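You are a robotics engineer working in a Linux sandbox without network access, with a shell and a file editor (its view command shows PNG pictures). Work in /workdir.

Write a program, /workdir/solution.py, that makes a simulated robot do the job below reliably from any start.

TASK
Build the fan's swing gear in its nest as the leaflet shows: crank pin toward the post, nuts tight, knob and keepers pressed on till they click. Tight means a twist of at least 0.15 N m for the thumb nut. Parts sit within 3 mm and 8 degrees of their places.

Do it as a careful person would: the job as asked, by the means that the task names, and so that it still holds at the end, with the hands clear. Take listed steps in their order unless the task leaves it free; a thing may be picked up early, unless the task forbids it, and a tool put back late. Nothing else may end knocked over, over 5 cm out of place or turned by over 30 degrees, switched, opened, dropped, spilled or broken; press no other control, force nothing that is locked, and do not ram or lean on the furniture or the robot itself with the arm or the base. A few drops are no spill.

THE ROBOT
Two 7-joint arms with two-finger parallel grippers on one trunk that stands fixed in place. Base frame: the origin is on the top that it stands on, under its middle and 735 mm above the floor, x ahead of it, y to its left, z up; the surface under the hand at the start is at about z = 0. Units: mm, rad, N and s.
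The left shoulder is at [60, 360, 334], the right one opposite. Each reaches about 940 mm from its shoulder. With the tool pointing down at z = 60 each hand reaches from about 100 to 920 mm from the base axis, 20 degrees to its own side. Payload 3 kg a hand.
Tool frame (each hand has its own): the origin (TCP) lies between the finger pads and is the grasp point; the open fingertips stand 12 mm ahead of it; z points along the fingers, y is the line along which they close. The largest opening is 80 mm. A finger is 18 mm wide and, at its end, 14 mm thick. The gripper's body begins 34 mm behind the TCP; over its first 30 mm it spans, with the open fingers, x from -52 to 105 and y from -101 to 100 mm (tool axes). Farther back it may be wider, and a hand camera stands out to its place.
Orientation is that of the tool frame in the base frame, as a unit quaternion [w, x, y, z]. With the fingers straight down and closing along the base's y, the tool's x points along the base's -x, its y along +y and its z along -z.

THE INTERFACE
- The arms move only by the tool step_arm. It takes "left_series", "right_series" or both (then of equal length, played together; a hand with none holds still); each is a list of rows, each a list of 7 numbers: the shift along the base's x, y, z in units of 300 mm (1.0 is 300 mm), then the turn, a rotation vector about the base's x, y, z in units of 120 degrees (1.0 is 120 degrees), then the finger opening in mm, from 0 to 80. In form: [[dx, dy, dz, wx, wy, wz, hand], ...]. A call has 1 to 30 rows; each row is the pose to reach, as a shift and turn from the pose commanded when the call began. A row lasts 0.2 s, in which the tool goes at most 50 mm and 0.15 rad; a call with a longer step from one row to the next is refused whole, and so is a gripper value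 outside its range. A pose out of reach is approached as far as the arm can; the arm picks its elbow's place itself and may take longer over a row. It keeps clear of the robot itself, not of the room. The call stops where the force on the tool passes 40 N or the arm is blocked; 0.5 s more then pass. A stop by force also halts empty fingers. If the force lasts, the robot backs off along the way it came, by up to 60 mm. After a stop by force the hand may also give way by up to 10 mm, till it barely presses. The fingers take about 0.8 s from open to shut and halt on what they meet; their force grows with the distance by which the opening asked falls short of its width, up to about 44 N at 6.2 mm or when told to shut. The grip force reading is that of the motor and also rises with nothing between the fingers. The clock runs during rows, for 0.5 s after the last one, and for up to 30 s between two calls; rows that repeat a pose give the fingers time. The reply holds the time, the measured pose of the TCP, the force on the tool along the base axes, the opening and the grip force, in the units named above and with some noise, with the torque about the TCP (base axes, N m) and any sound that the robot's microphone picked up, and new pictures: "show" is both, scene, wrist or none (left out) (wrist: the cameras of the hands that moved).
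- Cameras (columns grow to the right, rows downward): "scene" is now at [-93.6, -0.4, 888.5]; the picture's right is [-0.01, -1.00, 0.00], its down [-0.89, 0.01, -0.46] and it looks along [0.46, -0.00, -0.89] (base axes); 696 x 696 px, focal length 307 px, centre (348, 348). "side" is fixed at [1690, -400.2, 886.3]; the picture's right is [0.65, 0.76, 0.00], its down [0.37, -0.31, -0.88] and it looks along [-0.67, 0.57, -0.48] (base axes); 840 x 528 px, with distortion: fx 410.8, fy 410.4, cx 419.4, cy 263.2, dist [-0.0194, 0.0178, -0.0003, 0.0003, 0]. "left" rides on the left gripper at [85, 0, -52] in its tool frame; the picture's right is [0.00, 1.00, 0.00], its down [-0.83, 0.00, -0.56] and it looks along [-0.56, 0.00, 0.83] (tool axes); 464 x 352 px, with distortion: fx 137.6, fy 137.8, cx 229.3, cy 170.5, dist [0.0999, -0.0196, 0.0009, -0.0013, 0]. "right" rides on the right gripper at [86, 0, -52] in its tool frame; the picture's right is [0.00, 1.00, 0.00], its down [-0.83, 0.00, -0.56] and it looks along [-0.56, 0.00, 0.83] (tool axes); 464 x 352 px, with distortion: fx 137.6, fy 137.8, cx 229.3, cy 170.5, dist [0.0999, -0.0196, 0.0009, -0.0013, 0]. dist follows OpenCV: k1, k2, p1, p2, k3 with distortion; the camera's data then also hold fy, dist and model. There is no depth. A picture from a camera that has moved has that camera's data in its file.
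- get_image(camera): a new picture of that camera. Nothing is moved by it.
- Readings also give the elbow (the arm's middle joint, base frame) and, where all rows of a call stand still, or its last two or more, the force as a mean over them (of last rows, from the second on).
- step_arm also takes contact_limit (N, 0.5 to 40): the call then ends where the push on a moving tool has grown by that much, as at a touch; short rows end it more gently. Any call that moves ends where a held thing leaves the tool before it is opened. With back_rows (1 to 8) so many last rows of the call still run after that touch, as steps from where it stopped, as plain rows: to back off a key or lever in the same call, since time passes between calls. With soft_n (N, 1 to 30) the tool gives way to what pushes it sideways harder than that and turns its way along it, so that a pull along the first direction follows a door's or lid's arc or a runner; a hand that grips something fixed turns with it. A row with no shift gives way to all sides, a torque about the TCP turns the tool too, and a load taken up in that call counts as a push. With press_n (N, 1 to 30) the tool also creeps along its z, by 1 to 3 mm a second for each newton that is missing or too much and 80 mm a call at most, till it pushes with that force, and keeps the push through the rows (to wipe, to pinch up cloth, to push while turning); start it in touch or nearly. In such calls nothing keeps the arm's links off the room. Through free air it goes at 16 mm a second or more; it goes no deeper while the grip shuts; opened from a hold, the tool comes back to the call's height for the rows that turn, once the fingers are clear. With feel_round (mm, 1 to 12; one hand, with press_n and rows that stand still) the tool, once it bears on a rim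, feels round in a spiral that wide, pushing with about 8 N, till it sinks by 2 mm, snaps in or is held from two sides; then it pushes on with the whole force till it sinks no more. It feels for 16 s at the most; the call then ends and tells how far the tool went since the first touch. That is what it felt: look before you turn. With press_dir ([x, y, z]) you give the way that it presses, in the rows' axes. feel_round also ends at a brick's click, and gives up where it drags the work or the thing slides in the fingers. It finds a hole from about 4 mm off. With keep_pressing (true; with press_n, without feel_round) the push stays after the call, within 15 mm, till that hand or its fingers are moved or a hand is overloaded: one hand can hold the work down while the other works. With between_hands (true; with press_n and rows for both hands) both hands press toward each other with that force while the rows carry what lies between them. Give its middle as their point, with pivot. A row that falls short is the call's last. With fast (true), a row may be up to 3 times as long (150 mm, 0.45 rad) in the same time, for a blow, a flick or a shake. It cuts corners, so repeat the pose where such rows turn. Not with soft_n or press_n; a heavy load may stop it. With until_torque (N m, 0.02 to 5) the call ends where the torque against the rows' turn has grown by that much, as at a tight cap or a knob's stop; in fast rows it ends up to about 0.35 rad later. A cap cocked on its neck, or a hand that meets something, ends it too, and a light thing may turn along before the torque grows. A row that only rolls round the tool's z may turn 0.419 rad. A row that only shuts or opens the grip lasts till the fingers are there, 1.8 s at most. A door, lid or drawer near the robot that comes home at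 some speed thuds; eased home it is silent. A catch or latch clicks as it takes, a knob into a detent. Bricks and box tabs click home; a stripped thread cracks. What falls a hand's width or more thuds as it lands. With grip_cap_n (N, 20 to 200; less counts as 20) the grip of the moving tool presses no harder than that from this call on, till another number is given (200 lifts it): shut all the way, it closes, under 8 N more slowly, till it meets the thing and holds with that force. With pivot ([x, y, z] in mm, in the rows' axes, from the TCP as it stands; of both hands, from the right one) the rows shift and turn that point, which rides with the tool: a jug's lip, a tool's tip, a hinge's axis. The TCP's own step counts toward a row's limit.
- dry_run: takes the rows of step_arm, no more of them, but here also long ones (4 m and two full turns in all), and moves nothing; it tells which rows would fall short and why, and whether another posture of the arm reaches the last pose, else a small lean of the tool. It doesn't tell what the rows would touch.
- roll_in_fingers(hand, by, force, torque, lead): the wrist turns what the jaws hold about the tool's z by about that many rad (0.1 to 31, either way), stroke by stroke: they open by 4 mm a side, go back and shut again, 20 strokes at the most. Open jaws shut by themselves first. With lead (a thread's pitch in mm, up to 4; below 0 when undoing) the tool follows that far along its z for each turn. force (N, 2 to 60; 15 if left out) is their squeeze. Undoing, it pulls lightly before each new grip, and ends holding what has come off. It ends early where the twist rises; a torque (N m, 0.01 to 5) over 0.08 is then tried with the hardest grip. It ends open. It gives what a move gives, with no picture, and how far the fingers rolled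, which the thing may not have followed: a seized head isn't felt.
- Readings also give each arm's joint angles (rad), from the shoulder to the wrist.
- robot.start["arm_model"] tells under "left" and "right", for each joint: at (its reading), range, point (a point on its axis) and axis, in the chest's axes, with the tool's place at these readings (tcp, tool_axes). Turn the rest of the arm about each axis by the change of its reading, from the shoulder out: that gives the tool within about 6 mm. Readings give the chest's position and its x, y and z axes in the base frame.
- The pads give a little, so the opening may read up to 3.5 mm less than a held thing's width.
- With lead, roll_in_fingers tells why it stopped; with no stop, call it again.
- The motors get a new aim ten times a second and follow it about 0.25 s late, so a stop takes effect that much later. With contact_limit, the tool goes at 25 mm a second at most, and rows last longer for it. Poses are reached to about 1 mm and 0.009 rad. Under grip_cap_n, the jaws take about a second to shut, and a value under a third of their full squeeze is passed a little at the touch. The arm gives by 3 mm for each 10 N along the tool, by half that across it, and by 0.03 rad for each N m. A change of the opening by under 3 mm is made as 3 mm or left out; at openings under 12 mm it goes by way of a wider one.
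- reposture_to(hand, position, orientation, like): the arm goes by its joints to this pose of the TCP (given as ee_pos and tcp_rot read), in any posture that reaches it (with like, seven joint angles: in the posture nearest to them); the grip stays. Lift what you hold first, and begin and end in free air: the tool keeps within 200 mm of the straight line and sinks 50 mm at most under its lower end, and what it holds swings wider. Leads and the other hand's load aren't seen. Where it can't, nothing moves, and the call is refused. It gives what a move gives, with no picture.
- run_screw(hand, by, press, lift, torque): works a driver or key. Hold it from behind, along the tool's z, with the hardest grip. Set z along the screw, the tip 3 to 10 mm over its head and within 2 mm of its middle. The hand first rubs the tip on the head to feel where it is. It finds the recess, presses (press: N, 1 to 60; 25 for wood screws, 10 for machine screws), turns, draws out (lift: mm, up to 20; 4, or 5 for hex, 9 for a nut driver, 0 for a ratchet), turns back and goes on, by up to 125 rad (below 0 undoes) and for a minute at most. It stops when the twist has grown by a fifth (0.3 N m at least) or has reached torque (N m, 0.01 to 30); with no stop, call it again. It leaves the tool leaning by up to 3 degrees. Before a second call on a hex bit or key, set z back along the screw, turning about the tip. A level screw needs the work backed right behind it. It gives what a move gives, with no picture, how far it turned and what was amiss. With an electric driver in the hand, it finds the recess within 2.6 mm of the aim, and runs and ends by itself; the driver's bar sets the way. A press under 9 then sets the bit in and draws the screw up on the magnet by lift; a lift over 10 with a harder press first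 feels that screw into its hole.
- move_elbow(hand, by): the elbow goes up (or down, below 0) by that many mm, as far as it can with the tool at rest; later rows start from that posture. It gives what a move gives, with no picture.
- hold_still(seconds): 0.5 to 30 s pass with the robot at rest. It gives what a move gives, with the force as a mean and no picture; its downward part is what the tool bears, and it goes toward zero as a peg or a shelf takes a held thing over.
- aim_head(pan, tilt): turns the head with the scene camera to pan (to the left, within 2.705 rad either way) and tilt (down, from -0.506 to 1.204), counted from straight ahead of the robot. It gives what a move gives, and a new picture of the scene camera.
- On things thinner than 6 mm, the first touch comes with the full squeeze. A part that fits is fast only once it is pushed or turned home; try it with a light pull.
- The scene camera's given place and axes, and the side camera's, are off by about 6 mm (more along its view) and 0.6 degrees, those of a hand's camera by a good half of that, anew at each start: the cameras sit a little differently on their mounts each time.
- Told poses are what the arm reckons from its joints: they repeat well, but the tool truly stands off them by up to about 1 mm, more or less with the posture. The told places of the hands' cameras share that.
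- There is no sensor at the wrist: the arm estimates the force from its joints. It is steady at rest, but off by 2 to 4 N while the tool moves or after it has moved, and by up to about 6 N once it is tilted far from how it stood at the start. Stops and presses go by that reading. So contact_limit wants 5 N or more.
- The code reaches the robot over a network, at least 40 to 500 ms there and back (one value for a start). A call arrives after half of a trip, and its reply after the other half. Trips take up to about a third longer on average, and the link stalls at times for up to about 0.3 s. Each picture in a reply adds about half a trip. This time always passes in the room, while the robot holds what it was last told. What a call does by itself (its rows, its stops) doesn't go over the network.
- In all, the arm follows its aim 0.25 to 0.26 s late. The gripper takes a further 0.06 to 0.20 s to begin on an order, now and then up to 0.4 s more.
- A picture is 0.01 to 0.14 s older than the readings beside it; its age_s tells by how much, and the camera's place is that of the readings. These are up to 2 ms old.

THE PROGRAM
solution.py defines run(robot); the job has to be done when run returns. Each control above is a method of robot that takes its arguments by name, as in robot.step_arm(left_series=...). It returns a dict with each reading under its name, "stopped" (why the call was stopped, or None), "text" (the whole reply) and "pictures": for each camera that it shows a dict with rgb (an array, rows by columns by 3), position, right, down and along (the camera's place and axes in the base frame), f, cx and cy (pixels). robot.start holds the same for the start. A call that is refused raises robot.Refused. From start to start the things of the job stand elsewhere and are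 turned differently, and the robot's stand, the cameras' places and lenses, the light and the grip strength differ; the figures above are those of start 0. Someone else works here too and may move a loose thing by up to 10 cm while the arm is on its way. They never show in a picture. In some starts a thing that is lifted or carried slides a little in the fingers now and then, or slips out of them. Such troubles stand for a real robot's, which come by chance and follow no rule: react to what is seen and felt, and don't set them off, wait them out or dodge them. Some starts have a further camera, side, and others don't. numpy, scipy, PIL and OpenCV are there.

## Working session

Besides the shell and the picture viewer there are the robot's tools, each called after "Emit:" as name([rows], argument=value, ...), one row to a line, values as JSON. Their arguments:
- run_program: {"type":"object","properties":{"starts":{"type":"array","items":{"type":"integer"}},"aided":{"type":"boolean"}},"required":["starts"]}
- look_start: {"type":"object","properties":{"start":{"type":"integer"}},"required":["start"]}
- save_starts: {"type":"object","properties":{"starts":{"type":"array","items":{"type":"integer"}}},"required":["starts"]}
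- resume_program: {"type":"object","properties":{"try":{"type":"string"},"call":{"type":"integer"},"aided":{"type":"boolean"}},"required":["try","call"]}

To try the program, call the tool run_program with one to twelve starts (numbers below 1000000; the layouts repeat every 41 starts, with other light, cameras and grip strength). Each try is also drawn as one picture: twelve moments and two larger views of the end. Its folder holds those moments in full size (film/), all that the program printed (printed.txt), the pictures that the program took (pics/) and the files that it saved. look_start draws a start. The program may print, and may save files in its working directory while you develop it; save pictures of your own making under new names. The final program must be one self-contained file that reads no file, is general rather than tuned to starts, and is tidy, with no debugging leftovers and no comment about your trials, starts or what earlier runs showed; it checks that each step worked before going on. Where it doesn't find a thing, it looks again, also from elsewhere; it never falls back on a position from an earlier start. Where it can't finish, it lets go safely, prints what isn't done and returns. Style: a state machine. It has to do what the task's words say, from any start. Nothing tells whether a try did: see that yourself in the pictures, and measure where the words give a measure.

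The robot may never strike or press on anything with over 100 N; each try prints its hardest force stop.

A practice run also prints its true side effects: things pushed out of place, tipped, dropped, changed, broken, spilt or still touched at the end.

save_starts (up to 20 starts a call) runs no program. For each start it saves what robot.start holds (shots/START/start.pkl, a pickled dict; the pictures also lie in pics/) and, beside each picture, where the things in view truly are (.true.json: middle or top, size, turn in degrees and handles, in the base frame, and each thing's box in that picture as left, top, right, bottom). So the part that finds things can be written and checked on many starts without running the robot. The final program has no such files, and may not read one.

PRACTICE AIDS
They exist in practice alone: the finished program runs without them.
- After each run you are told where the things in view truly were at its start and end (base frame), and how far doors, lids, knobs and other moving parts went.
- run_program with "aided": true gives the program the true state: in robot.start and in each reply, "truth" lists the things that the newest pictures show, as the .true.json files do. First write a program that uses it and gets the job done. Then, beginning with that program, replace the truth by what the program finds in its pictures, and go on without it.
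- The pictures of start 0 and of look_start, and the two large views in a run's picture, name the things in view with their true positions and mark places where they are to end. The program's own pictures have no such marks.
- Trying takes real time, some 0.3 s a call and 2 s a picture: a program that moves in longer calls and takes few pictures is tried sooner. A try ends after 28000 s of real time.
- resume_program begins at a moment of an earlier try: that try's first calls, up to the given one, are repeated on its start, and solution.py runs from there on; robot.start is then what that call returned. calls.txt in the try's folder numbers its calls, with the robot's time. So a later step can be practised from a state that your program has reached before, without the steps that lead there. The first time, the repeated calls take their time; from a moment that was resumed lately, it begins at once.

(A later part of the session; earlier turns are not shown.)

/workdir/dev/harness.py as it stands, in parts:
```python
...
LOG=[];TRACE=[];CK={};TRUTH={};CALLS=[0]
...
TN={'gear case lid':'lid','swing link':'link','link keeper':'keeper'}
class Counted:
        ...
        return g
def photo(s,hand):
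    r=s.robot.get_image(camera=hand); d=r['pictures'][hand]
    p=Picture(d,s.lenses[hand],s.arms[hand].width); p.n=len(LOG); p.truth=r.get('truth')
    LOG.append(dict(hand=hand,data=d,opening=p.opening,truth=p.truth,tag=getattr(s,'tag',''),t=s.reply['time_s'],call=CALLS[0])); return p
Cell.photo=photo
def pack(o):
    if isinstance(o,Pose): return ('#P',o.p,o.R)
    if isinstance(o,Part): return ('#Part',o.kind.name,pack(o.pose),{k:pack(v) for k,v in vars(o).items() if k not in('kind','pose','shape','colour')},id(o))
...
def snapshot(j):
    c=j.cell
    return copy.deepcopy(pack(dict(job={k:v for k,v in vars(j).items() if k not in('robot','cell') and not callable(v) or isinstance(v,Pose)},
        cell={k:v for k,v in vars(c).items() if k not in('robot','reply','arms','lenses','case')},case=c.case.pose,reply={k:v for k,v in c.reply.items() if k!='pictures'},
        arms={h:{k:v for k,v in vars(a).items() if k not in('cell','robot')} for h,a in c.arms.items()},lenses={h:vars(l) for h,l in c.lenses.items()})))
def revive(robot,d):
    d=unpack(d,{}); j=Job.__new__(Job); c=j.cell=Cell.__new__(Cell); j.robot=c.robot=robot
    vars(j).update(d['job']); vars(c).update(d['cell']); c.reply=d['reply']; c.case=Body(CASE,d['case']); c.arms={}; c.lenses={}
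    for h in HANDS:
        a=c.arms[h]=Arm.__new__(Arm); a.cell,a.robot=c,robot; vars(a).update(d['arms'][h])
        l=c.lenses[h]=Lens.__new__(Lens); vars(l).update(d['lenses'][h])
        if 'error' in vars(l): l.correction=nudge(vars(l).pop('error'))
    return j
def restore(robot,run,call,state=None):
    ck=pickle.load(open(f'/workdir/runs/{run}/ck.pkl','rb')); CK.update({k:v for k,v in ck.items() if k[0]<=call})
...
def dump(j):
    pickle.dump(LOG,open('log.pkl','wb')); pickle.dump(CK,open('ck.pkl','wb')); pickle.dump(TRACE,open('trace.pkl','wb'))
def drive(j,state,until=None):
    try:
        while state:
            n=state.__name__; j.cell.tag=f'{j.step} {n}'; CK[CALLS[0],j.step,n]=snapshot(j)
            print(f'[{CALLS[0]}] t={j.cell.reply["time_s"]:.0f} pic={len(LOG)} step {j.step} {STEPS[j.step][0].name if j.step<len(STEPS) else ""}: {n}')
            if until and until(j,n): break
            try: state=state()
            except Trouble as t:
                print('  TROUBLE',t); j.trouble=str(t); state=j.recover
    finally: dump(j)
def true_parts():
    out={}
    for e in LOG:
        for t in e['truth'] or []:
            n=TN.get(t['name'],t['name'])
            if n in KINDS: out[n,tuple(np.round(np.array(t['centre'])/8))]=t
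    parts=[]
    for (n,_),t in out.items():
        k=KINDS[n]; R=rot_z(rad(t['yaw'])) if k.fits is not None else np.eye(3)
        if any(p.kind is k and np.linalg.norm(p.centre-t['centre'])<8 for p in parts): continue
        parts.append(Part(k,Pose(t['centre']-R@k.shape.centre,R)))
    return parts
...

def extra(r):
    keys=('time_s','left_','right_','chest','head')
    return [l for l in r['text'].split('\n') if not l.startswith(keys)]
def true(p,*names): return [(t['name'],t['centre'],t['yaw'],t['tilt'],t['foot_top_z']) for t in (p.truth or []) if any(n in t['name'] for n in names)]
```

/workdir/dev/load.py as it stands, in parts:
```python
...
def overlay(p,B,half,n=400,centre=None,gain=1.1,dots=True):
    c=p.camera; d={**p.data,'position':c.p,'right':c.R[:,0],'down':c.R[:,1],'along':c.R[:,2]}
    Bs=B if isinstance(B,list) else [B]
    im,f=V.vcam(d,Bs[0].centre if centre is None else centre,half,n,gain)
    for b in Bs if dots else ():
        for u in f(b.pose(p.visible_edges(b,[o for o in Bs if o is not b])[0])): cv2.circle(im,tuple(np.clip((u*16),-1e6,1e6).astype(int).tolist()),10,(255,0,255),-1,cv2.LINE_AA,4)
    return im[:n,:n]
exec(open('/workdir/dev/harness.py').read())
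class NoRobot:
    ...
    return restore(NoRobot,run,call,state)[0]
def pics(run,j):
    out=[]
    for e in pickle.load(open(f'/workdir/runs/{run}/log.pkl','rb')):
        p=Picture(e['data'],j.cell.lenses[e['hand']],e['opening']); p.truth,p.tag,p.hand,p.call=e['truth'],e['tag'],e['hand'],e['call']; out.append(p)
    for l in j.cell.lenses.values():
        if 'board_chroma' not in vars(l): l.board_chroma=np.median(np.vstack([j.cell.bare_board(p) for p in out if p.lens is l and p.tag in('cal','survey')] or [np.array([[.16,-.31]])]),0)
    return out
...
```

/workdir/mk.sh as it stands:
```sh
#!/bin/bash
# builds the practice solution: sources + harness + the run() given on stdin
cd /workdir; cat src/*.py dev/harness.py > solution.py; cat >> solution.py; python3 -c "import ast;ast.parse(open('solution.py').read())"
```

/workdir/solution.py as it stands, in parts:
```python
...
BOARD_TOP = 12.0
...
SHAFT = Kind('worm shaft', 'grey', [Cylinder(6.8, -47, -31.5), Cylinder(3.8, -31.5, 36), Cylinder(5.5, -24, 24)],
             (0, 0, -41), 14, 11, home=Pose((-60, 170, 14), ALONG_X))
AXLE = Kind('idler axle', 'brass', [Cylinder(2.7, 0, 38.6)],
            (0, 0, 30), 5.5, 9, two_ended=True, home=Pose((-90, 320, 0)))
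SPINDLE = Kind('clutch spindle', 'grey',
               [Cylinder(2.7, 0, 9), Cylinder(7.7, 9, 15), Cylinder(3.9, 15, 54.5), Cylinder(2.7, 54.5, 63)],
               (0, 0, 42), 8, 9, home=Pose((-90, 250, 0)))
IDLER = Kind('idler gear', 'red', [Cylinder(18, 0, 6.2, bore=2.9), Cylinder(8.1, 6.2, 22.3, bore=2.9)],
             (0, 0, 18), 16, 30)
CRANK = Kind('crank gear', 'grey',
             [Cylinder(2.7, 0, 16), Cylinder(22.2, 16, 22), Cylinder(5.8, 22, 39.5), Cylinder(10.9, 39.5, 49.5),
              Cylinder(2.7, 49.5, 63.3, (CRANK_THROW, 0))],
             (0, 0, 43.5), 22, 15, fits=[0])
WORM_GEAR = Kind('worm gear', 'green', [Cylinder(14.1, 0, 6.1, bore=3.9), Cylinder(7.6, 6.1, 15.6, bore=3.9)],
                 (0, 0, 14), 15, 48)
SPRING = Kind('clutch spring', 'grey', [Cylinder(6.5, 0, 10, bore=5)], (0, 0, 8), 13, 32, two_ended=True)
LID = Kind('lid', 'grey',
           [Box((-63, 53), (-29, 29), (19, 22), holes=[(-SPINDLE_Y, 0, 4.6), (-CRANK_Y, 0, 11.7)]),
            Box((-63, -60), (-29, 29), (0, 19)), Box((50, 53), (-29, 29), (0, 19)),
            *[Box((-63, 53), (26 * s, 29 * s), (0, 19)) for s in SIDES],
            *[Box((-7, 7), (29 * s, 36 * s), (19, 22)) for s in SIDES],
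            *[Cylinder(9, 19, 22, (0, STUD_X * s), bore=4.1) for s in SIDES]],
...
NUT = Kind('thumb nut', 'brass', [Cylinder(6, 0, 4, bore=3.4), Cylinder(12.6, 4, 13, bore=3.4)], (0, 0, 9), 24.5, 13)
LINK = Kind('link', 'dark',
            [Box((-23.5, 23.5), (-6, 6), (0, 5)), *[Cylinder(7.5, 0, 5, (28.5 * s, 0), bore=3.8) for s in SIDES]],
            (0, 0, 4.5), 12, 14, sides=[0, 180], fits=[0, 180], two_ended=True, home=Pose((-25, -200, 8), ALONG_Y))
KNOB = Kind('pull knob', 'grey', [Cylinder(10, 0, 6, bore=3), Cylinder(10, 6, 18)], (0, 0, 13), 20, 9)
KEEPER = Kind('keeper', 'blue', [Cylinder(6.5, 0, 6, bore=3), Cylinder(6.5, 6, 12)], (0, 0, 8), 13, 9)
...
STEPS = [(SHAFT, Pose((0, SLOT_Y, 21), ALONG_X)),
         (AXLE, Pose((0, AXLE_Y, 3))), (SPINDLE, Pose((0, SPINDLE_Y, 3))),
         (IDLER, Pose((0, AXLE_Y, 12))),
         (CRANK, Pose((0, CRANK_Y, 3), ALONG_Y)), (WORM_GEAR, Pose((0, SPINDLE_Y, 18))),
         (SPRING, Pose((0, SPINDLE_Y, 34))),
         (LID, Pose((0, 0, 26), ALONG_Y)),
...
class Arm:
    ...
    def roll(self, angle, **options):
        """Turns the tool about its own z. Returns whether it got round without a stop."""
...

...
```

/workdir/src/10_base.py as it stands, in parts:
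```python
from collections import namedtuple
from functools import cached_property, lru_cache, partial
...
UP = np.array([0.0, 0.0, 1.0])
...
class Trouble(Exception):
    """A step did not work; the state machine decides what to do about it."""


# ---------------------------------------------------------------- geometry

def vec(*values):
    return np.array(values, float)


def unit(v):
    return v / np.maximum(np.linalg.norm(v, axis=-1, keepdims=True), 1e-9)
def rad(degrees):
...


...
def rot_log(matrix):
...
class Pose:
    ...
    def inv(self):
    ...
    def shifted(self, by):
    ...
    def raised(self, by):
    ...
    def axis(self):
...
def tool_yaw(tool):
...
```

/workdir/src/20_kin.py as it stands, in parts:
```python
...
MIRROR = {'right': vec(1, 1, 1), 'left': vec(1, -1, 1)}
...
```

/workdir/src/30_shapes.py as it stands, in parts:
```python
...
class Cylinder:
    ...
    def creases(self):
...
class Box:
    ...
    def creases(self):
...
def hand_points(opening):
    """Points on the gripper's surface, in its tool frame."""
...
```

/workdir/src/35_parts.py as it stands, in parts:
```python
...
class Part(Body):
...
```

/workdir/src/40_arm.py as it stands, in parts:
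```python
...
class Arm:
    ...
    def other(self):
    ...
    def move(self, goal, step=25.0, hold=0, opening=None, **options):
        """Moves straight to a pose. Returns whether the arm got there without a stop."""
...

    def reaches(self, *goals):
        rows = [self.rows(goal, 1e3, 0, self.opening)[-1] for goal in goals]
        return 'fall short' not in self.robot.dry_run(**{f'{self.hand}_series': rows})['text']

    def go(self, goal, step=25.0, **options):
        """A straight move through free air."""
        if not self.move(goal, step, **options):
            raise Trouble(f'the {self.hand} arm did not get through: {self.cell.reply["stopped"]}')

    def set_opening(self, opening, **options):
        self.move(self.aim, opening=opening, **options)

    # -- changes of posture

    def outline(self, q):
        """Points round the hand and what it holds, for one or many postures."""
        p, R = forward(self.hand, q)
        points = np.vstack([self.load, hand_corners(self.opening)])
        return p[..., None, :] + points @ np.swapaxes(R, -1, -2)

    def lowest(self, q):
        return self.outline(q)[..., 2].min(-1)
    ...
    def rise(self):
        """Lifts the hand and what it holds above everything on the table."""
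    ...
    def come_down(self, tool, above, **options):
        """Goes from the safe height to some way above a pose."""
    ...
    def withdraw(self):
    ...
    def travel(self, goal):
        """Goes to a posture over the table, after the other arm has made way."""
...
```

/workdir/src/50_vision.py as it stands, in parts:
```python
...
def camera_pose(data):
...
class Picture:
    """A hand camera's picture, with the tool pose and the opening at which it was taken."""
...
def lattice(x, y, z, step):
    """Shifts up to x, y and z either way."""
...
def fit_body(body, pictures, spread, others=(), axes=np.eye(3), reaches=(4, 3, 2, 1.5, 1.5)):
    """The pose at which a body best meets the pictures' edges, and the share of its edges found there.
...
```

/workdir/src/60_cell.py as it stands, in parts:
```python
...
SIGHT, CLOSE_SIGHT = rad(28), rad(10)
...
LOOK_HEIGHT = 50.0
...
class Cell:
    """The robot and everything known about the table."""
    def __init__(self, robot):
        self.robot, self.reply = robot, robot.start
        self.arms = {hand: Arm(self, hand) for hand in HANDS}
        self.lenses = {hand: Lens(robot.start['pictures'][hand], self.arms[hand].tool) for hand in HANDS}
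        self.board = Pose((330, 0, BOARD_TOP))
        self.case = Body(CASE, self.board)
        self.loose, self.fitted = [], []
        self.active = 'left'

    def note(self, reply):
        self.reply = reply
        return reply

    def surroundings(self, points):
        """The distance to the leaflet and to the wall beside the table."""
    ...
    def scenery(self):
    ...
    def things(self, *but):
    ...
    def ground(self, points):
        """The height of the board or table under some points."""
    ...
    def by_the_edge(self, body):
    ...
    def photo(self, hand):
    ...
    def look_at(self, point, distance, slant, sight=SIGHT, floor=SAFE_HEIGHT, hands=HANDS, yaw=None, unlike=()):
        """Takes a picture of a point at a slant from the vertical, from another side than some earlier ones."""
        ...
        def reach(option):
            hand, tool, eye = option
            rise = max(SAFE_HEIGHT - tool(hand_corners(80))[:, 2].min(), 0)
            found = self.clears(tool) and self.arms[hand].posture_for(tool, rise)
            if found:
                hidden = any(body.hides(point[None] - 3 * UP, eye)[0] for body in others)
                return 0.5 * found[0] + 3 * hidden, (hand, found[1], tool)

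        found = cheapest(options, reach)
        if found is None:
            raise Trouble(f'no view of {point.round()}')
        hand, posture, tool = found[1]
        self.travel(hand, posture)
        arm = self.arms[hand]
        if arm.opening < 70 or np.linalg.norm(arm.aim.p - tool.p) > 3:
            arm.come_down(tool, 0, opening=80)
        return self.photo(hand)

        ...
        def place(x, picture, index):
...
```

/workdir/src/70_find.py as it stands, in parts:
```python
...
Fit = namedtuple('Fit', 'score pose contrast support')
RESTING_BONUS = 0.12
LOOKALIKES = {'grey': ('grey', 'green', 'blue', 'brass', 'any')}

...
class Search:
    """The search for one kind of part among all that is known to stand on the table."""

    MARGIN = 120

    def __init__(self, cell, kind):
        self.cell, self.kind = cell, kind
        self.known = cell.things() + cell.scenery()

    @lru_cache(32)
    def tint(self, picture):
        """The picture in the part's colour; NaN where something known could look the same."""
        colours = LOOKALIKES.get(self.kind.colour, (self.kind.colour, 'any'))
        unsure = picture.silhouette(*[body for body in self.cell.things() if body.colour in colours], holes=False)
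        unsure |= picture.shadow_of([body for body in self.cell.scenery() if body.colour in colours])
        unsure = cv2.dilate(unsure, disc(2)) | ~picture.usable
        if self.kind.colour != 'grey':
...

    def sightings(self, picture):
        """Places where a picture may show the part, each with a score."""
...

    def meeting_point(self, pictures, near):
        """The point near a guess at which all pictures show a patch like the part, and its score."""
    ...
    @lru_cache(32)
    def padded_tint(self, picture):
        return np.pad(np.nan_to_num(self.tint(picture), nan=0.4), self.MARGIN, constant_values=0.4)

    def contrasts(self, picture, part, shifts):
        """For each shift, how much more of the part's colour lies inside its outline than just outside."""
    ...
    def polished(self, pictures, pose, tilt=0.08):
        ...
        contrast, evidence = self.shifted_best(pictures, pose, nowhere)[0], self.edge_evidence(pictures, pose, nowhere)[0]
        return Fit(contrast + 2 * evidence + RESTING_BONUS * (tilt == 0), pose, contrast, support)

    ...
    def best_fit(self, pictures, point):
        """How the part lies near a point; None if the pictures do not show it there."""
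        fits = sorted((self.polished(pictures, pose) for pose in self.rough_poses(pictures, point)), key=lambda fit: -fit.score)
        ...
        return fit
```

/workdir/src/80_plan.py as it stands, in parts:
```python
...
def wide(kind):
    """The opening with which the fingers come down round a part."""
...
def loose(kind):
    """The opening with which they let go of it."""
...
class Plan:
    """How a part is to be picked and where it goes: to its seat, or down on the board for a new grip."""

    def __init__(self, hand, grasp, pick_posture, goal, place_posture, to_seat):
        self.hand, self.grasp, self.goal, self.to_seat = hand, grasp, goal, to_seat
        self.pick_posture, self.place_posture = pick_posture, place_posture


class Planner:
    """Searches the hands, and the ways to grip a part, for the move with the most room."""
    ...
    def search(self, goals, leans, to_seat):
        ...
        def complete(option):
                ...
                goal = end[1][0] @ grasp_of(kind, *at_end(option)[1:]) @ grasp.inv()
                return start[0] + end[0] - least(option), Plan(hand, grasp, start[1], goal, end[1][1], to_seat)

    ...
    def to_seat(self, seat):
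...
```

View /workdir/start0/pics/000_scene.png

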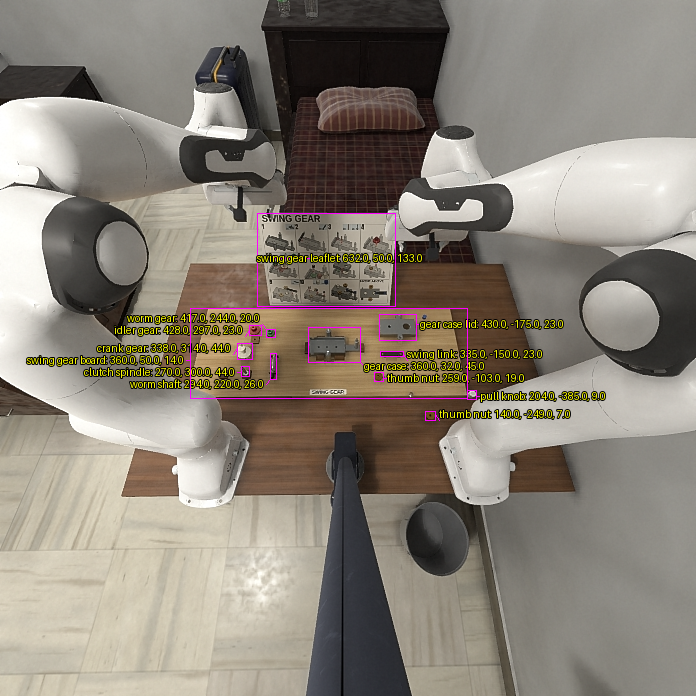

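```bash
cd /workdir && python3 - <<'E'
import re
def sub(f,a,b,n=1):
    s=open(f).read(); assert s.count(a)>=1,(f,a); open(f,'w').write(s.replace(a,b) if n==0 else s.replace(a,b,n))
# arm
sub('src/40_arm.py','''        if not self.move(goal, step, **options):
            raise Trouble(f'the {self.hand} arm did not get through: {self.cell.reply["stopped"]}')
''','''        self.move(goal, step, **options)
        if self.cell.reply['stopped'] or np.linalg.norm(self.aim.p - goal.p) > 8:
            raise Trouble(f'the {self.hand} arm did not get through: {self.cell.reply["stopped"] or "out of reach"}')
''')
sub('src/40_arm.py','''    def reaches(self, *goals):
        rows = [self.rows(goal, 1e3, 0, self.opening)[-1] for goal in goals]
        return 'fall short' not in self.robot.dry_run(**{f'{self.hand}_series': rows})['text']

''','')
sub('src/40_arm.py','''    # -- changes of posture
''','''    def roll(self, angle, torque, lead):
        """Turns what the fingers hold along a thread. Returns whether the twist rose to the torque."""
        reply = self.cell.note(self.robot.roll_in_fingers(hand=self.hand, by=angle, force=20, torque=torque, lead=lead))
        self.aim, self.opening = self.tool, self.width
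        return 'twist' in (reply['stopped'] or '')

    # -- changes of posture
''')
# cell
sub('src/60_cell.py','''        self.active = 'left'

    def note(self, reply):
        self.reply = reply
''','''        self.active = 'left'
        self.clicks = 0

    def note(self, reply):
        self.reply = reply
        self.clicks += any('heard' in line and ('snap' in line or 'click' in line) for line in reply['text'].splitlines())
''')
sub('src/60_cell.py','return 0.5 * found[0] + 3 * hidden','return found[0] + 3 * hidden')
# finder: per-instance caches
sub('src/70_find.py','''        self.known = cell.things() + cell.scenery()

    @lru_cache(32)
    def tint(''','''        self.known = cell.things() + cell.scenery()
        self.tint, self.padded_tint = lru_cache(self.tint), lru_cache(self.padded_tint)

    def tint(''')
sub('src/70_find.py','''    @lru_cache(32)
    def padded_tint''','''    def padded_tint''')
sub('src/70_find.py','''        return Fit(contrast + 2 * evidence + RESTING_BONUS * (tilt == 0), pose, contrast, support)''',
'''        bonus = 0.12 if self.cell.by_the_edge(Part(kind, pose)) else 0.3
        return Fit(contrast + 2 * evidence + bonus * (tilt == 0), pose, contrast, support)''')
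sub('src/70_find.py','RESTING_BONUS = 0.12\n','')
sub('src/70_find.py','''        """How the part lies near a point; None if the pictures do not show it there."""''','''        """How the part most likely lies near a point."""''')
E
cat > src/75_scout.py <<'E'


# ---------------------------------------------------------------- keeping a map of the loose parts

# Large parts come first, so that no small one is seen in a corner of them.
SEARCH_ORDER = [LID, CRANK, SHAFT, LINK, SPINDLE, IDLER, WORM_GEAR, NUT, AXLE, KEEPER, KNOB, SPRING]
NEAR_SPOTS = [(70, 330), (70, 120), (70, -180), (70, -380), (-130, -170), (-130, -400)]
FAR_SPOTS = [(0, -560), (-280, -130), (-280, 130), (-130, 100), (-130, 330), (0, 470)]
SHINY = (SPRING, SPINDLE, SHAFT, AXLE)


class Scout:
    """Finds the parts that are not on the map, and checks those that are."""

    def __init__(self, cell):
        self.cell = cell
        self.random = np.random.default_rng(0)

    def missing(self):
        wanted = Counter(kind for kind, _ in STEPS)
        wanted.subtract(part.kind for part in self.cell.loose + self.cell.fitted)
        return [kind for kind in SEARCH_ORDER for _ in range(wanted[kind])]

    def close_up(self, kind, point, earlier):
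        """One more picture of a place, with the hand above any part whose place is not known."""
        floor = max([LOOK_HEIGHT] + [BOARD_TOP + 15 + np.ptp(other.shape.creases[0][:, 2]) for other in self.missing()])
        distance = max(80, 2.2 * kind.shape.radius + 30)
        return self.cell.look_at(point, distance, rad(45 if earlier else 10), CLOSE_SIGHT, floor, unlike=earlier)

    def close_ups(self, part):
        first = self.close_up(part.kind, part.centre, [])
        return [first, self.close_up(part.kind, part.centre, [first])]

    def settled(self, part):
        """A level part that all but touches the ground is set on it."""
        gap = part.points[:, 2].min() - self.cell.ground(part.centre)
        if part.pose.axis[2] > 0.9999 and abs(gap) < 2.5:
            part.pose = part.pose.raised(-gap)
        return part

    def inspect(self, kind, point):
        """Looks closely at a place, and maps the part if it is there. Returns whether it is."""
        search, pictures = Search(self.cell, kind), []
        for _ in range(3):
            pictures.append(self.close_up(kind, point, pictures))
            score, point = search.meeting_point(pictures[-2:], point)
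            dev('  inspect', kind.name, point, round(score, 2))  #DEV
            if score < 0.1:
                return False
            if len(pictures) > 1:
                fit = search.best_fit(pictures, point)
                dev('  fit', kind.name, Part(kind, fit.pose).centre, fit.pose.axis, round(np.degrees(fit.pose.yaw)), np.round(fit[::2] + fit[3:], 2), true(pictures[-1], kind))  #DEV
                if fit.contrast > (0.3 if kind in SHINY else 0.5) and fit.support > 0.35:
                    self.cell.loose.append(self.settled(Part(kind, fit.pose)))
                    return True
        return False

    def follow_up(self, kind, views, rejected):
        """Inspects the likeliest places at which some pictures show a kind of part."""
        search, tries = Search(self.cell, kind), 0
        for score, point in sorted((seen for view in views for seen in search.sightings(view)), key=lambda seen: -seen[0]):
            if tries < 3 and all(np.linalg.norm(point - old) > 30 for old in rejected):
                dev('  sighting', kind.name, point, round(score, 2))  #DEV
                tries += 1
                try:
                    if self.inspect(kind, point):
                        return
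                except NoView:
                    pass
                rejected.append(point)

    def survey(self, around=None):
        """Looks over the table in widening rounds till no part is missing, first round a point if one is given."""
        cell, rejected = self.cell, defaultdict(list)
        rounds = [[cell.board((*spot, 0)) for spot in spots] for spots in (NEAR_SPOTS, FAR_SPOTS)]
        if around is not None:
            rounds.insert(0, [vec(*around[:2], cell.board.p[2])])
        for spots in rounds:
            if self.missing():
                views = [cell.look_at(spot + self.random.normal(0, 10, 3) * (1, 1, 0), 150, rad(28)) for spot in spots]
                for kind in self.missing():
                    self.follow_up(kind, views, rejected[kind])
E
cat > src/90_job.py <<'E'


# ---------------------------------------------------------------- the job

CALIBRATION_VIEWS = rad([(-30, 41, 28), (45, 11, 28), (100, 45, 10), (165, 26, 40)])
NUT_PITCH, NUT_TORQUE = 1.0, 0.3
MOST_SETBACKS = 10


class Job:
    """The state machine. Each state is a method that returns the next state."""

    def __init__(self, robot):
        self.robot, self.cell = robot, Cell(robot)
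        self.scout = Scout(self.cell)
        self.calibrated = False
        self.step = self.setbacks = self.clicks = 0
        self.shunned = []
        self.part = self.plan = self.held = self.home = self.last_seen = None

    def run(self):
        state = self.find_case
        while state:
            try:
                state = state()
            except (Trouble, self.robot.Refused) as trouble:
                print(f'step {self.step + 1}: {trouble}')
                state = self.recover

    @property
    def kind(self):
        return STEPS[self.step][0]

    @property
    def seat(self):
        return self.cell.case.pose @ STEPS[self.step][1]

    @property
    def arm(self):
        return self.cell.arms[self.plan.hand]

    # -- getting to know the table

    def find_case(self):
        cell = self.cell
        for hand, slant in product(HANDS, rad([25, 10])):
            if cell.find_case(cell.look_at(cell.board((0, 0, 10)), 300, slant + 0.05 * self.setbacks, hands=[hand])):
                return self.calibrate
        raise Trouble('the gear case is not to be seen')

    def calibrate(self):
        cell = self.cell
        pictures = [cell.look_at(cell.board((0, -10, 25)), 150, slant, sight, hands=[hand], yaw=yaw * MIRROR[hand][1])
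                    for hand in HANDS for yaw, slant, sight in CALIBRATION_VIEWS]
        support = cell.calibrate(pictures)
        dev('  calibrated', round(support, 2), cell.board.p, np.degrees(cell.board.yaw))  #DEV
        if support < 0.45:
            raise Trouble('the pictures of the gear case do not agree')
        self.calibrated = True
        cell.loose = [Part(kind, cell.board @ kind.home) for kind, _ in STEPS if kind.home is not None]
        return self.survey

    def survey(self):
        self.scout.survey(self.last_seen)
        if not any(part.kind is self.kind for part in self.cell.loose):
            raise Trouble(f'the {self.kind.name} is not to be found')
        return self.choose

    def lose_track(self):
        """Takes the part off the map, to be looked for again."""
        self.last_seen = self.part.centre
        self.cell.loose = [part for part in self.cell.loose if part is not self.part]
        self.part = self.held = None

    # -- picking

    def choose(self):
        cell = self.cell
        if self.step == len(STEPS):
            return self.finish
        planners = [Planner(cell, part, self.shunned) for part in cell.loose if part.kind is self.kind]
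        if not planners:
            return self.survey
        for make_plan in (lambda planner: planner.to_seat(self.seat), Planner.to_open_board):
            plans = [found for found in map(make_plan, planners) if found]
            if plans:
                self.plan = min(plans, key=lambda found: found[0])[1]
                self.part = self.plan.part
                dev('  plan', [round(found[0], 2) for found in plans], self.plan.to_seat, self.plan.hand, dt(self.part.pose @ self.plan.grasp), '->', dt(self.plan.goal @ self.plan.grasp))  #DEV
                return self.approach
        self.part = planners[0].part
        raise Trouble(f'no grip on the {self.kind.name}')

    def approach(self):
        """Stops just above the part and checks that it still lies as mapped."""
        cell, arm, part = self.cell, self.arm, self.part
        tool = part.pose @ self.plan.grasp
        self.shunned.append((arm.hand, tool))
        cell.travel(arm.hand, self.plan.pick_posture)
        above = part.points[:, 2].max() + 7 - tool(hand_points(wide(part.kind)))[:, 2].min()
        arm.come_down(tool, above, opening=wide(part.kind), contact_limit=14)
        picture = cell.photo(arm.hand)
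        spread = (2, 2, 0.5, 0, 0, 0.05 * (part.kind.fits is not None or part.pose.axis[2] < 0.9))
        pose, support = fit_body(part, [picture], spread, cell.things(part))
        cell.loose.remove(part)  #DEV
        dev('  near', pose.p - part.pose.p, np.degrees(rot_log(pose.R @ part.pose.R.T)), round(support, 2), 'contrast', Search(cell, part.kind).contrasts(picture, Part(part.kind, pose), np.zeros((1, 3))), Part(part.kind, pose).centre, true(picture, part.kind))  #DEV
        cell.loose.append(part)  #DEV
        if support < 0.33 or np.linalg.norm(pose(part.shape.centre) - part.centre) > 4:
            raise Trouble(f'the {part.kind.name} is not where it was')
        part.pose = pose
        arm.go((pose @ self.plan.grasp).raised(above))
        return self.grip

    def grip(self):
        cell, arm, part = self.cell, self.arm, self.part
        if not arm.move(part.pose @ self.plan.grasp, 5, hold=1, contact_limit=10):
            raise Trouble('the fingers met something on the way down')
        arm.set_opening(0)
        dev('  width', arm.width, arm.force, arm.tool.p - (part.pose @ self.plan.grasp).p)  #DEV
        self.check_grip()
        held = arm.tool.inv() @ part.pose
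        self.held = held.shifted(-held(part.kind.grip) * (0, 1, 0))
        cell.loose.remove(part)
        arm.load = self.held(part.shape.creases[0][::5])
        self.in_hand(cell.photo(arm.hand))  #DEV
        return self.carry

    def in_hand(self, picture):  #DEV
        part = Part(self.kind, picture.tool @ self.held)  #DEV
        pose, support = fit_body(part, [picture], (1.5, 0.5, 0.3, 0.005, 0.04, 0.02 * (part.kind.fits is not None)), self.cell.things(), picture.tool.R)  #DEV
        dev('  in hand', picture.tool.R.T @ (pose(part.shape.centre) - part.centre), np.degrees(picture.tool.R.T @ rot_log(pose.R @ part.pose.R.T)), round(support, 2), 'TRUE', [((t[0] - part.centre) @ picture.tool.R, t[1:]) for t in true(picture, part.kind) if np.linalg.norm(t[0] - part.centre) < 25])  #DEV

    def check_grip(self):
        if abs(self.arm.width - self.kind.width + 1) > 2.5:
            raise Trouble(f'the fingers do not hold the {self.kind.name}')

    def carry(self):
        arm = self.arm
        self.cell.travel(arm.hand, self.plan.place_posture)
        self.check_grip()
        if not self.plan.to_seat:
            return self.set_down
        arm.come_down(self.plan.goal @ self.held.inv(), self.kind.entry + 8, contact_limit=12)
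        return self.align

    def set_down(self):
        """Puts the part on the board, to be picked again in a better way."""
        arm, tool = self.arm, self.plan.goal @ self.held.inv()
        arm.come_down(tool, 12, contact_limit=12)
        arm.move(tool.raised(-1), 2, hold=1, contact_limit=6)
        self.let_go()
        self.lose_track()
        self.scout.inspect(self.kind, self.last_seen)
        return self.choose

    def let_go(self):
        arm = self.arm
        self.part.pose, self.held = arm.tool @ self.held, None
        arm.set_opening(loose(self.kind))
        arm.load = np.zeros((0, 3))
        arm.rise()

    # -- fitting

    def align(self):
        """Brings the part right over its seat, by a picture that shows both."""
        cell, arm, part = self.cell, self.arm, self.part
        in_case = cell.case.pose.inv() @ self.plan.goal
        for _ in range(3):
            self.check_grip()
            picture = cell.photo(arm.hand)
            part.pose = picture.tool @ self.held
            self.in_hand(picture)  #DEV
            case, support = fit_body(cell.case, [picture], (1, 1, 1, 0.003, 0.003, 0.003), [part, *cell.fitted], reaches=(3, 2, 1.5, 1.5))
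            goal = case @ in_case
            self.home = goal @ self.held.inv()
            error = goal.p - part.pose.p
            dev('  case', case.p - cell.case.pose.p, round(support, 2), 'error', error, np.degrees(rot_log(goal.R @ part.pose.R.T)))  #DEV
            if np.linalg.norm(error[:2]) < 0.4:
                break
            arm.go(goal.raised(self.kind.entry + 4) @ part.pose.inv() @ arm.aim, hold=1)
        return self.insert

    def shortfall(self):
        """How far the part in the hand is above its seat."""
        return self.arm.tool.p[2] - self.home.p[2]

    def insert(self):
        arm, self.clicks = self.arm, self.cell.clicks
        arm.move(arm.aim.raised(-self.shortfall() - 2), 2, hold=1, contact_limit=7)
        dev('  short by', round(self.shortfall(), 2), (arm.tool.p - self.home.p)[:2], arm.force)  #DEV
        self.check_grip()
        resting, state = {NUT: (7, self.screw), KNOB: (3, self.press), KEEPER: (3, self.press)}.get(self.kind, (0, self.release))
        if self.shortfall() > resting + 1.5:
            arm.move(arm.aim, hold=2, press_n=10, feel_round=3, press_dir=[0, 0, -1])
            dev('  felt, short by', round(self.shortfall(), 2), (arm.tool.p - self.home.p)[:2], arm.force, extra(self.cell.reply))  #DEV
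        if self.shortfall() > resting + 1.5:
            raise Blocked(f'the {self.kind.name} does not go in')
        return state

    def screw(self):
        for _ in range(3):
            tight = self.arm.roll(31, NUT_TORQUE, NUT_PITCH)
            dev('  rolled', round(self.shortfall(), 2), extra(self.cell.reply))  #DEV
            if tight:
                return self.release
        raise Trouble('the nut does not get tight')

    def press(self):
        arm = self.arm
        for force in (15, 22, 30, None):
            if self.cell.clicks > self.clicks:
                break
            if force:
                arm.move(arm.aim, hold=8, press_n=force, press_dir=[0, 0, -1])
            else:
                arm.move(arm.aim.raised(-18), 2, hold=1)
            dev('  pressed', force, round(self.shortfall(), 2), (arm.tool.p - self.home.p)[:2], arm.force, extra(self.cell.reply))  #DEV
        if self.cell.clicks == self.clicks:
            raise Blocked(f'the {self.kind.name} does not click')
        return self.release

    def release(self):
        self.let_go()
        self.part.pose = self.plan.goal
        self.cell.fitted.append(self.part)
        return self.verify

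    def verify(self):
        cell, part = self.cell, self.part
        pictures = self.scout.close_ups(part)
        pose, support = fit_body(part, pictures, (1.5, 1.5, 1.5, 0.03, 0.03, 0.05 * (part.kind.fits is not None)), cell.things(part))
        dev('  verify', pose(part.shape.centre) - part.centre, np.degrees(rot_log(pose.R @ part.pose.R.T)), round(support, 2), 'TRUE', [(t[0] - part.centre, t[1:]) for t in true(pictures[-1], part.kind)], round(np.degrees(part.pose.yaw), 1))  #DEV
        self.step, self.setbacks, self.shunned, self.part, self.last_seen = self.step + 1, 0, [], None, None
        return self.choose

    # -- the end, and setbacks

    def finish(self):
        for arm in self.cell.arms.values():
            arm.withdraw()
        print('The swing gear is built.')

    def recover(self):
        self.setbacks += 1
        if self.setbacks > 3:  #DEV
            return self.give_up  #DEV
        if self.setbacks > MOST_SETBACKS:
            return self.give_up
        if not self.calibrated:
            return self.find_case
        if self.held is not None and self.arm.width > 2 and self.arm.opening == 0:
            self.arm.go(self.arm.aim.raised(max(self.kind.entry + 8 - self.shortfall(), 0)))
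            return self.align
        if self.part is not None:
            if self.held is not None:
                self.part.pose = self.arm.tool @ self.held
            self.arm.load = np.zeros((0, 3))
            self.arm.set_opening(wide(self.kind))
            self.arm.rise()
            self.lose_track()
        return self.survey

    def give_up(self):
        print('Not done:', ', '.join(kind.name for kind, _ in STEPS[self.step:]))
E
python3 - <<'E'
def sub(f,a,b,n=1):
    s=open(f).read(); assert s.count(a)>=1,(f,a); open(f,'w').write(s.replace(a,b) if n==0 else s.replace(a,b,n))
sub('/workdir/src/10_base.py','from collections import namedtuple','from collections import Counter, defaultdict, namedtuple')
sub('/workdir/src/10_base.py','''decides what to do about it."""
''','''decides what to do about it."""


class NoView(Trouble):
    """No camera can be brought to see a place."""


class Blocked(Trouble):
    """The part in the hand does not go where it should."""
''')
sub('/workdir/src/60_cell.py',"raise Trouble(f'no view","raise NoView(f'no view")
sub('/workdir/src/80_plan.py','''    def __init__(self, hand, grasp, pick_posture, goal, place_posture, to_seat):
        self.hand, self.grasp, self.goal, self.to_seat = hand, grasp, goal, to_seat''','''    def __init__(self, part, hand, grasp, pick_posture, goal, place_posture, to_seat):
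        self.part, self.hand, self.grasp, self.goal, self.to_seat = part, hand, grasp, goal, to_seat''')
sub('/workdir/src/80_plan.py','Plan(hand, grasp,','Plan(self.part, hand, grasp,')
open('/workdir/src/80_plan.py','a').write('''
    def open_spots(self):
        """The places on the board with the most room round them, far enough apart to be worth trying each."""
        points = self.cell.board(lattice(110, 250, 0, 10))
        room = np.min([body.distance(points + 4 * UP) for body in self.others], 0)
        spots = []
        for point in points[np.argsort(np.linalg.norm(points - self.part.centre, axis=1) / 20 - np.minimum(room, 60))]:
            if len(spots) < 3 and all(np.linalg.norm(point - spot) > 100 for spot in spots):
                spots.append(point)
        return spots

    def to_open_board(self):
        return next(filter(None, map(self.to_spot, self.open_spots())), None)
''')
E
cat > /tmp/h.py <<'E'
s=open('/workdir/dev/harness.py').read()
a=s.index('def photo(s,hand):'); b=s.index('Cell.photo=photo')
s=s[:a]+'''def photo(s,hand):
    r=s.robot.get_image(camera=hand); d=r['pictures'][hand]
    p=Picture(d,s.lenses[hand],s.arms[hand].width); p.n=len(LOG); p.truth=r.get('truth')
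    e=dict(hand=hand,data={**d,'rgb':cv2.imencode('.png',np.asarray(d['rgb']))[1]},opening=p.opening,truth=p.truth,tag=getattr(s,'tag',''),t=s.reply['time_s'],call=CALLS[0])
    with open('log.pkl','ab') as f: pickle.dump(e,f)
    LOG.append(0); return p
'''+s[b:]
s=s.replace("pickle.dump(LOG,open('log.pkl','wb')); ","")
s=s.replace("if k not in('robot','cell') and","if k not in('robot','cell','scout') and")
s=s.replace("    return j\ndef restore","    j.scout=Scout(c); return j\ndef restore")
s=s.replace("except Trouble as t:","except (Trouble,j.robot.Refused) as t:")
s=s.replace("pic={len(LOG)}","cpu={time.process_time():.0f} pic={len(LOG)}")
a=s.index('def true_parts():'); b=s.index('def extra(r):')
s=s[:a]+s[b:]
s=s[:s.index('def true(p')]+'''def true(p,kind): return [(np.array(t['centre']),t.get('yaw'),t.get('tilt')) for t in (p.truth or []) if TN.get(t['name'],t['name'])==kind.name]
def dt(t): return f'{t.p} yaw {np.degrees(tool_yaw(t)):.0f} lean {np.degrees(np.arcsin(t.R[2,0])):.0f}'
def dev(*a): print(*[re.sub(r'np\\.float\\d\\d|array','',str(x)) for x in a],flush=True)
def practise(start):
    import sys,traceback
    out=sys.stdout; sys.stdout=open('dev.txt','w'); j,state,*until=start()
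    try: drive(j,state,*until)
    except Exception: traceback.print_exc(file=sys.stdout); traceback.print_exc(limit=-2,file=out)
    finally: sys.stdout.close(); sys.stdout=out
    print('step',j.step,'t',round(j.cell.reply['time_s']),'cpu',round(time.process_time()),[l[10:60] for l in open('dev.txt').read().split('\\n') if 'TROUBLE' in l][:8])
'''
open('/workdir/dev/harness.py','w').write(s)
s=open('/workdir/dev/load.py').read()
s=s.replace("    for e in pickle.load(open(f'/workdir/runs/{run}/log.pkl','rb')):\n","    for e in entries(run):\n")
s=s.replace("def pics(run,j):",'''def entries(run):
    f=open(f'/workdir/runs/{run}/log.pkl','rb')
    while f.peek(1):
        e=pickle.load(f)
        if isinstance(e,list): yield from e
        else: yield e
class Lazy(Picture):
    def __init__(s,data,lens,opening):
        s.data,s.lens,s.opening=data,lens,opening; s.told=camera_pose(data); s.tool=s.told@lens.on_tool.inv()
    @cached_property
    def rgb(s):
        if s.data['rgb'].ndim<3: s.data['rgb']=cv2.imdecode(s.data['rgb'],1)
        return np.asarray(s.data['rgb'],np.float32)
def pics(run,j):''').replace("p=Picture(e['data']","p=Lazy(e['data']").replace("out.append(p)","p.n=len(out); out.append(p)").replace("    c=p.camera; d={","    p.rgb; c=p.camera; d={")
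open('/workdir/dev/load.py','w').write(s)
E
python3 /tmp/h.py; cat > dev/run_full.py <<'E'
def run(robot):
    def start():
        j=Job(Counted(robot)); return j,j.find_case
    practise(start)
E
./mk.sh < dev/run_full.py; sed -n 55,85p dev/harness.py
```

```text
    d=unpack(d,{}); j=Job.__new__(Job); c=j.cell=Cell.__new__(Cell); j.robot=c.robot=robot
    vars(j).update(d['job']); vars(c).update(d['cell']); c.reply=d['reply']; c.case=Body(CASE,d['case']); c.arms={}; c.lenses={}
    for h in HANDS:
        a=c.arms[h]=Arm.__new__(Arm); a.cell,a.robot=c,robot; vars(a).update(d['arms'][h])
        l=c.lenses[h]=Lens.__new__(Lens); vars(l).update(d['lenses'][h])
        if 'error' in vars(l): l.correction=nudge(vars(l).pop('error'))
    j.scout=Scout(c); return j
def restore(robot,run,call,state=None):
    ck=pickle.load(open(f'/workdir/runs/{run}/ck.pkl','rb')); CK.update({k:v for k,v in ck.items() if k[0]<=call})
    key=[k for k in ck if k[0]==call and state in(None,k[2])][0]; CALLS[0]=call
    j=revive(Counted(robot),ck[key]); return j,getattr(j,key[2])
def dump(j):
    pickle.dump(CK,open('ck.pkl','wb')); pickle.dump(TRACE,open('trace.pkl','wb'))
def drive(j,state,until=None):
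    try:
        while state:
            n=state.__name__; j.cell.tag=f'{j.step} {n}'; CK[CALLS[0],j.step,n]=snapshot(j)
            print(f'[{CALLS[0]}] t={j.cell.reply["time_s"]:.0f} cpu={time.process_time():.0f} pic={len(LOG)} step {j.step} {STEPS[j.step][0].name if j.step<len(STEPS) else ""}: {n}')
            if until and until(j,n): break
            try: state=state()
            except (Trouble,j.robot.Refused) as t:
                print('  TROUBLE',t); j.trouble=str(t); state=j.recover
    finally: dump(j)
def extra(r):
    keys=('time_s','left_','right_','chest','head')
    return [l for l in r['text'].split('\n') if not l.startswith(keys)]
def true(p,kind): return [(np.array(t['centre']),t.get('yaw'),t.get('tilt')) for t in (p.truth or []) if TN.get(t['name'],t['name'])==kind.name]
def dt(t): return f'{t.p} yaw {np.degrees(tool_yaw(t)):.0f} lean {np.degrees(np.arcsin(t.R[2,0])):.0f}'
def dev(*a): print(*[re.sub(r'np\.float\d\d|array','',str(x)) for x in a],flush=True)
def practise(start):
    import sys,traceback
```

```bash
cd /workdir && sed -i "s/keys=('time_s','left_','right_','chest','head')/keys=('time_s','left_','right_','chest','head','truth','picture')/" dev/harness.py && ./mk.sh < dev/run_full.py
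```

```text
(no output)
```

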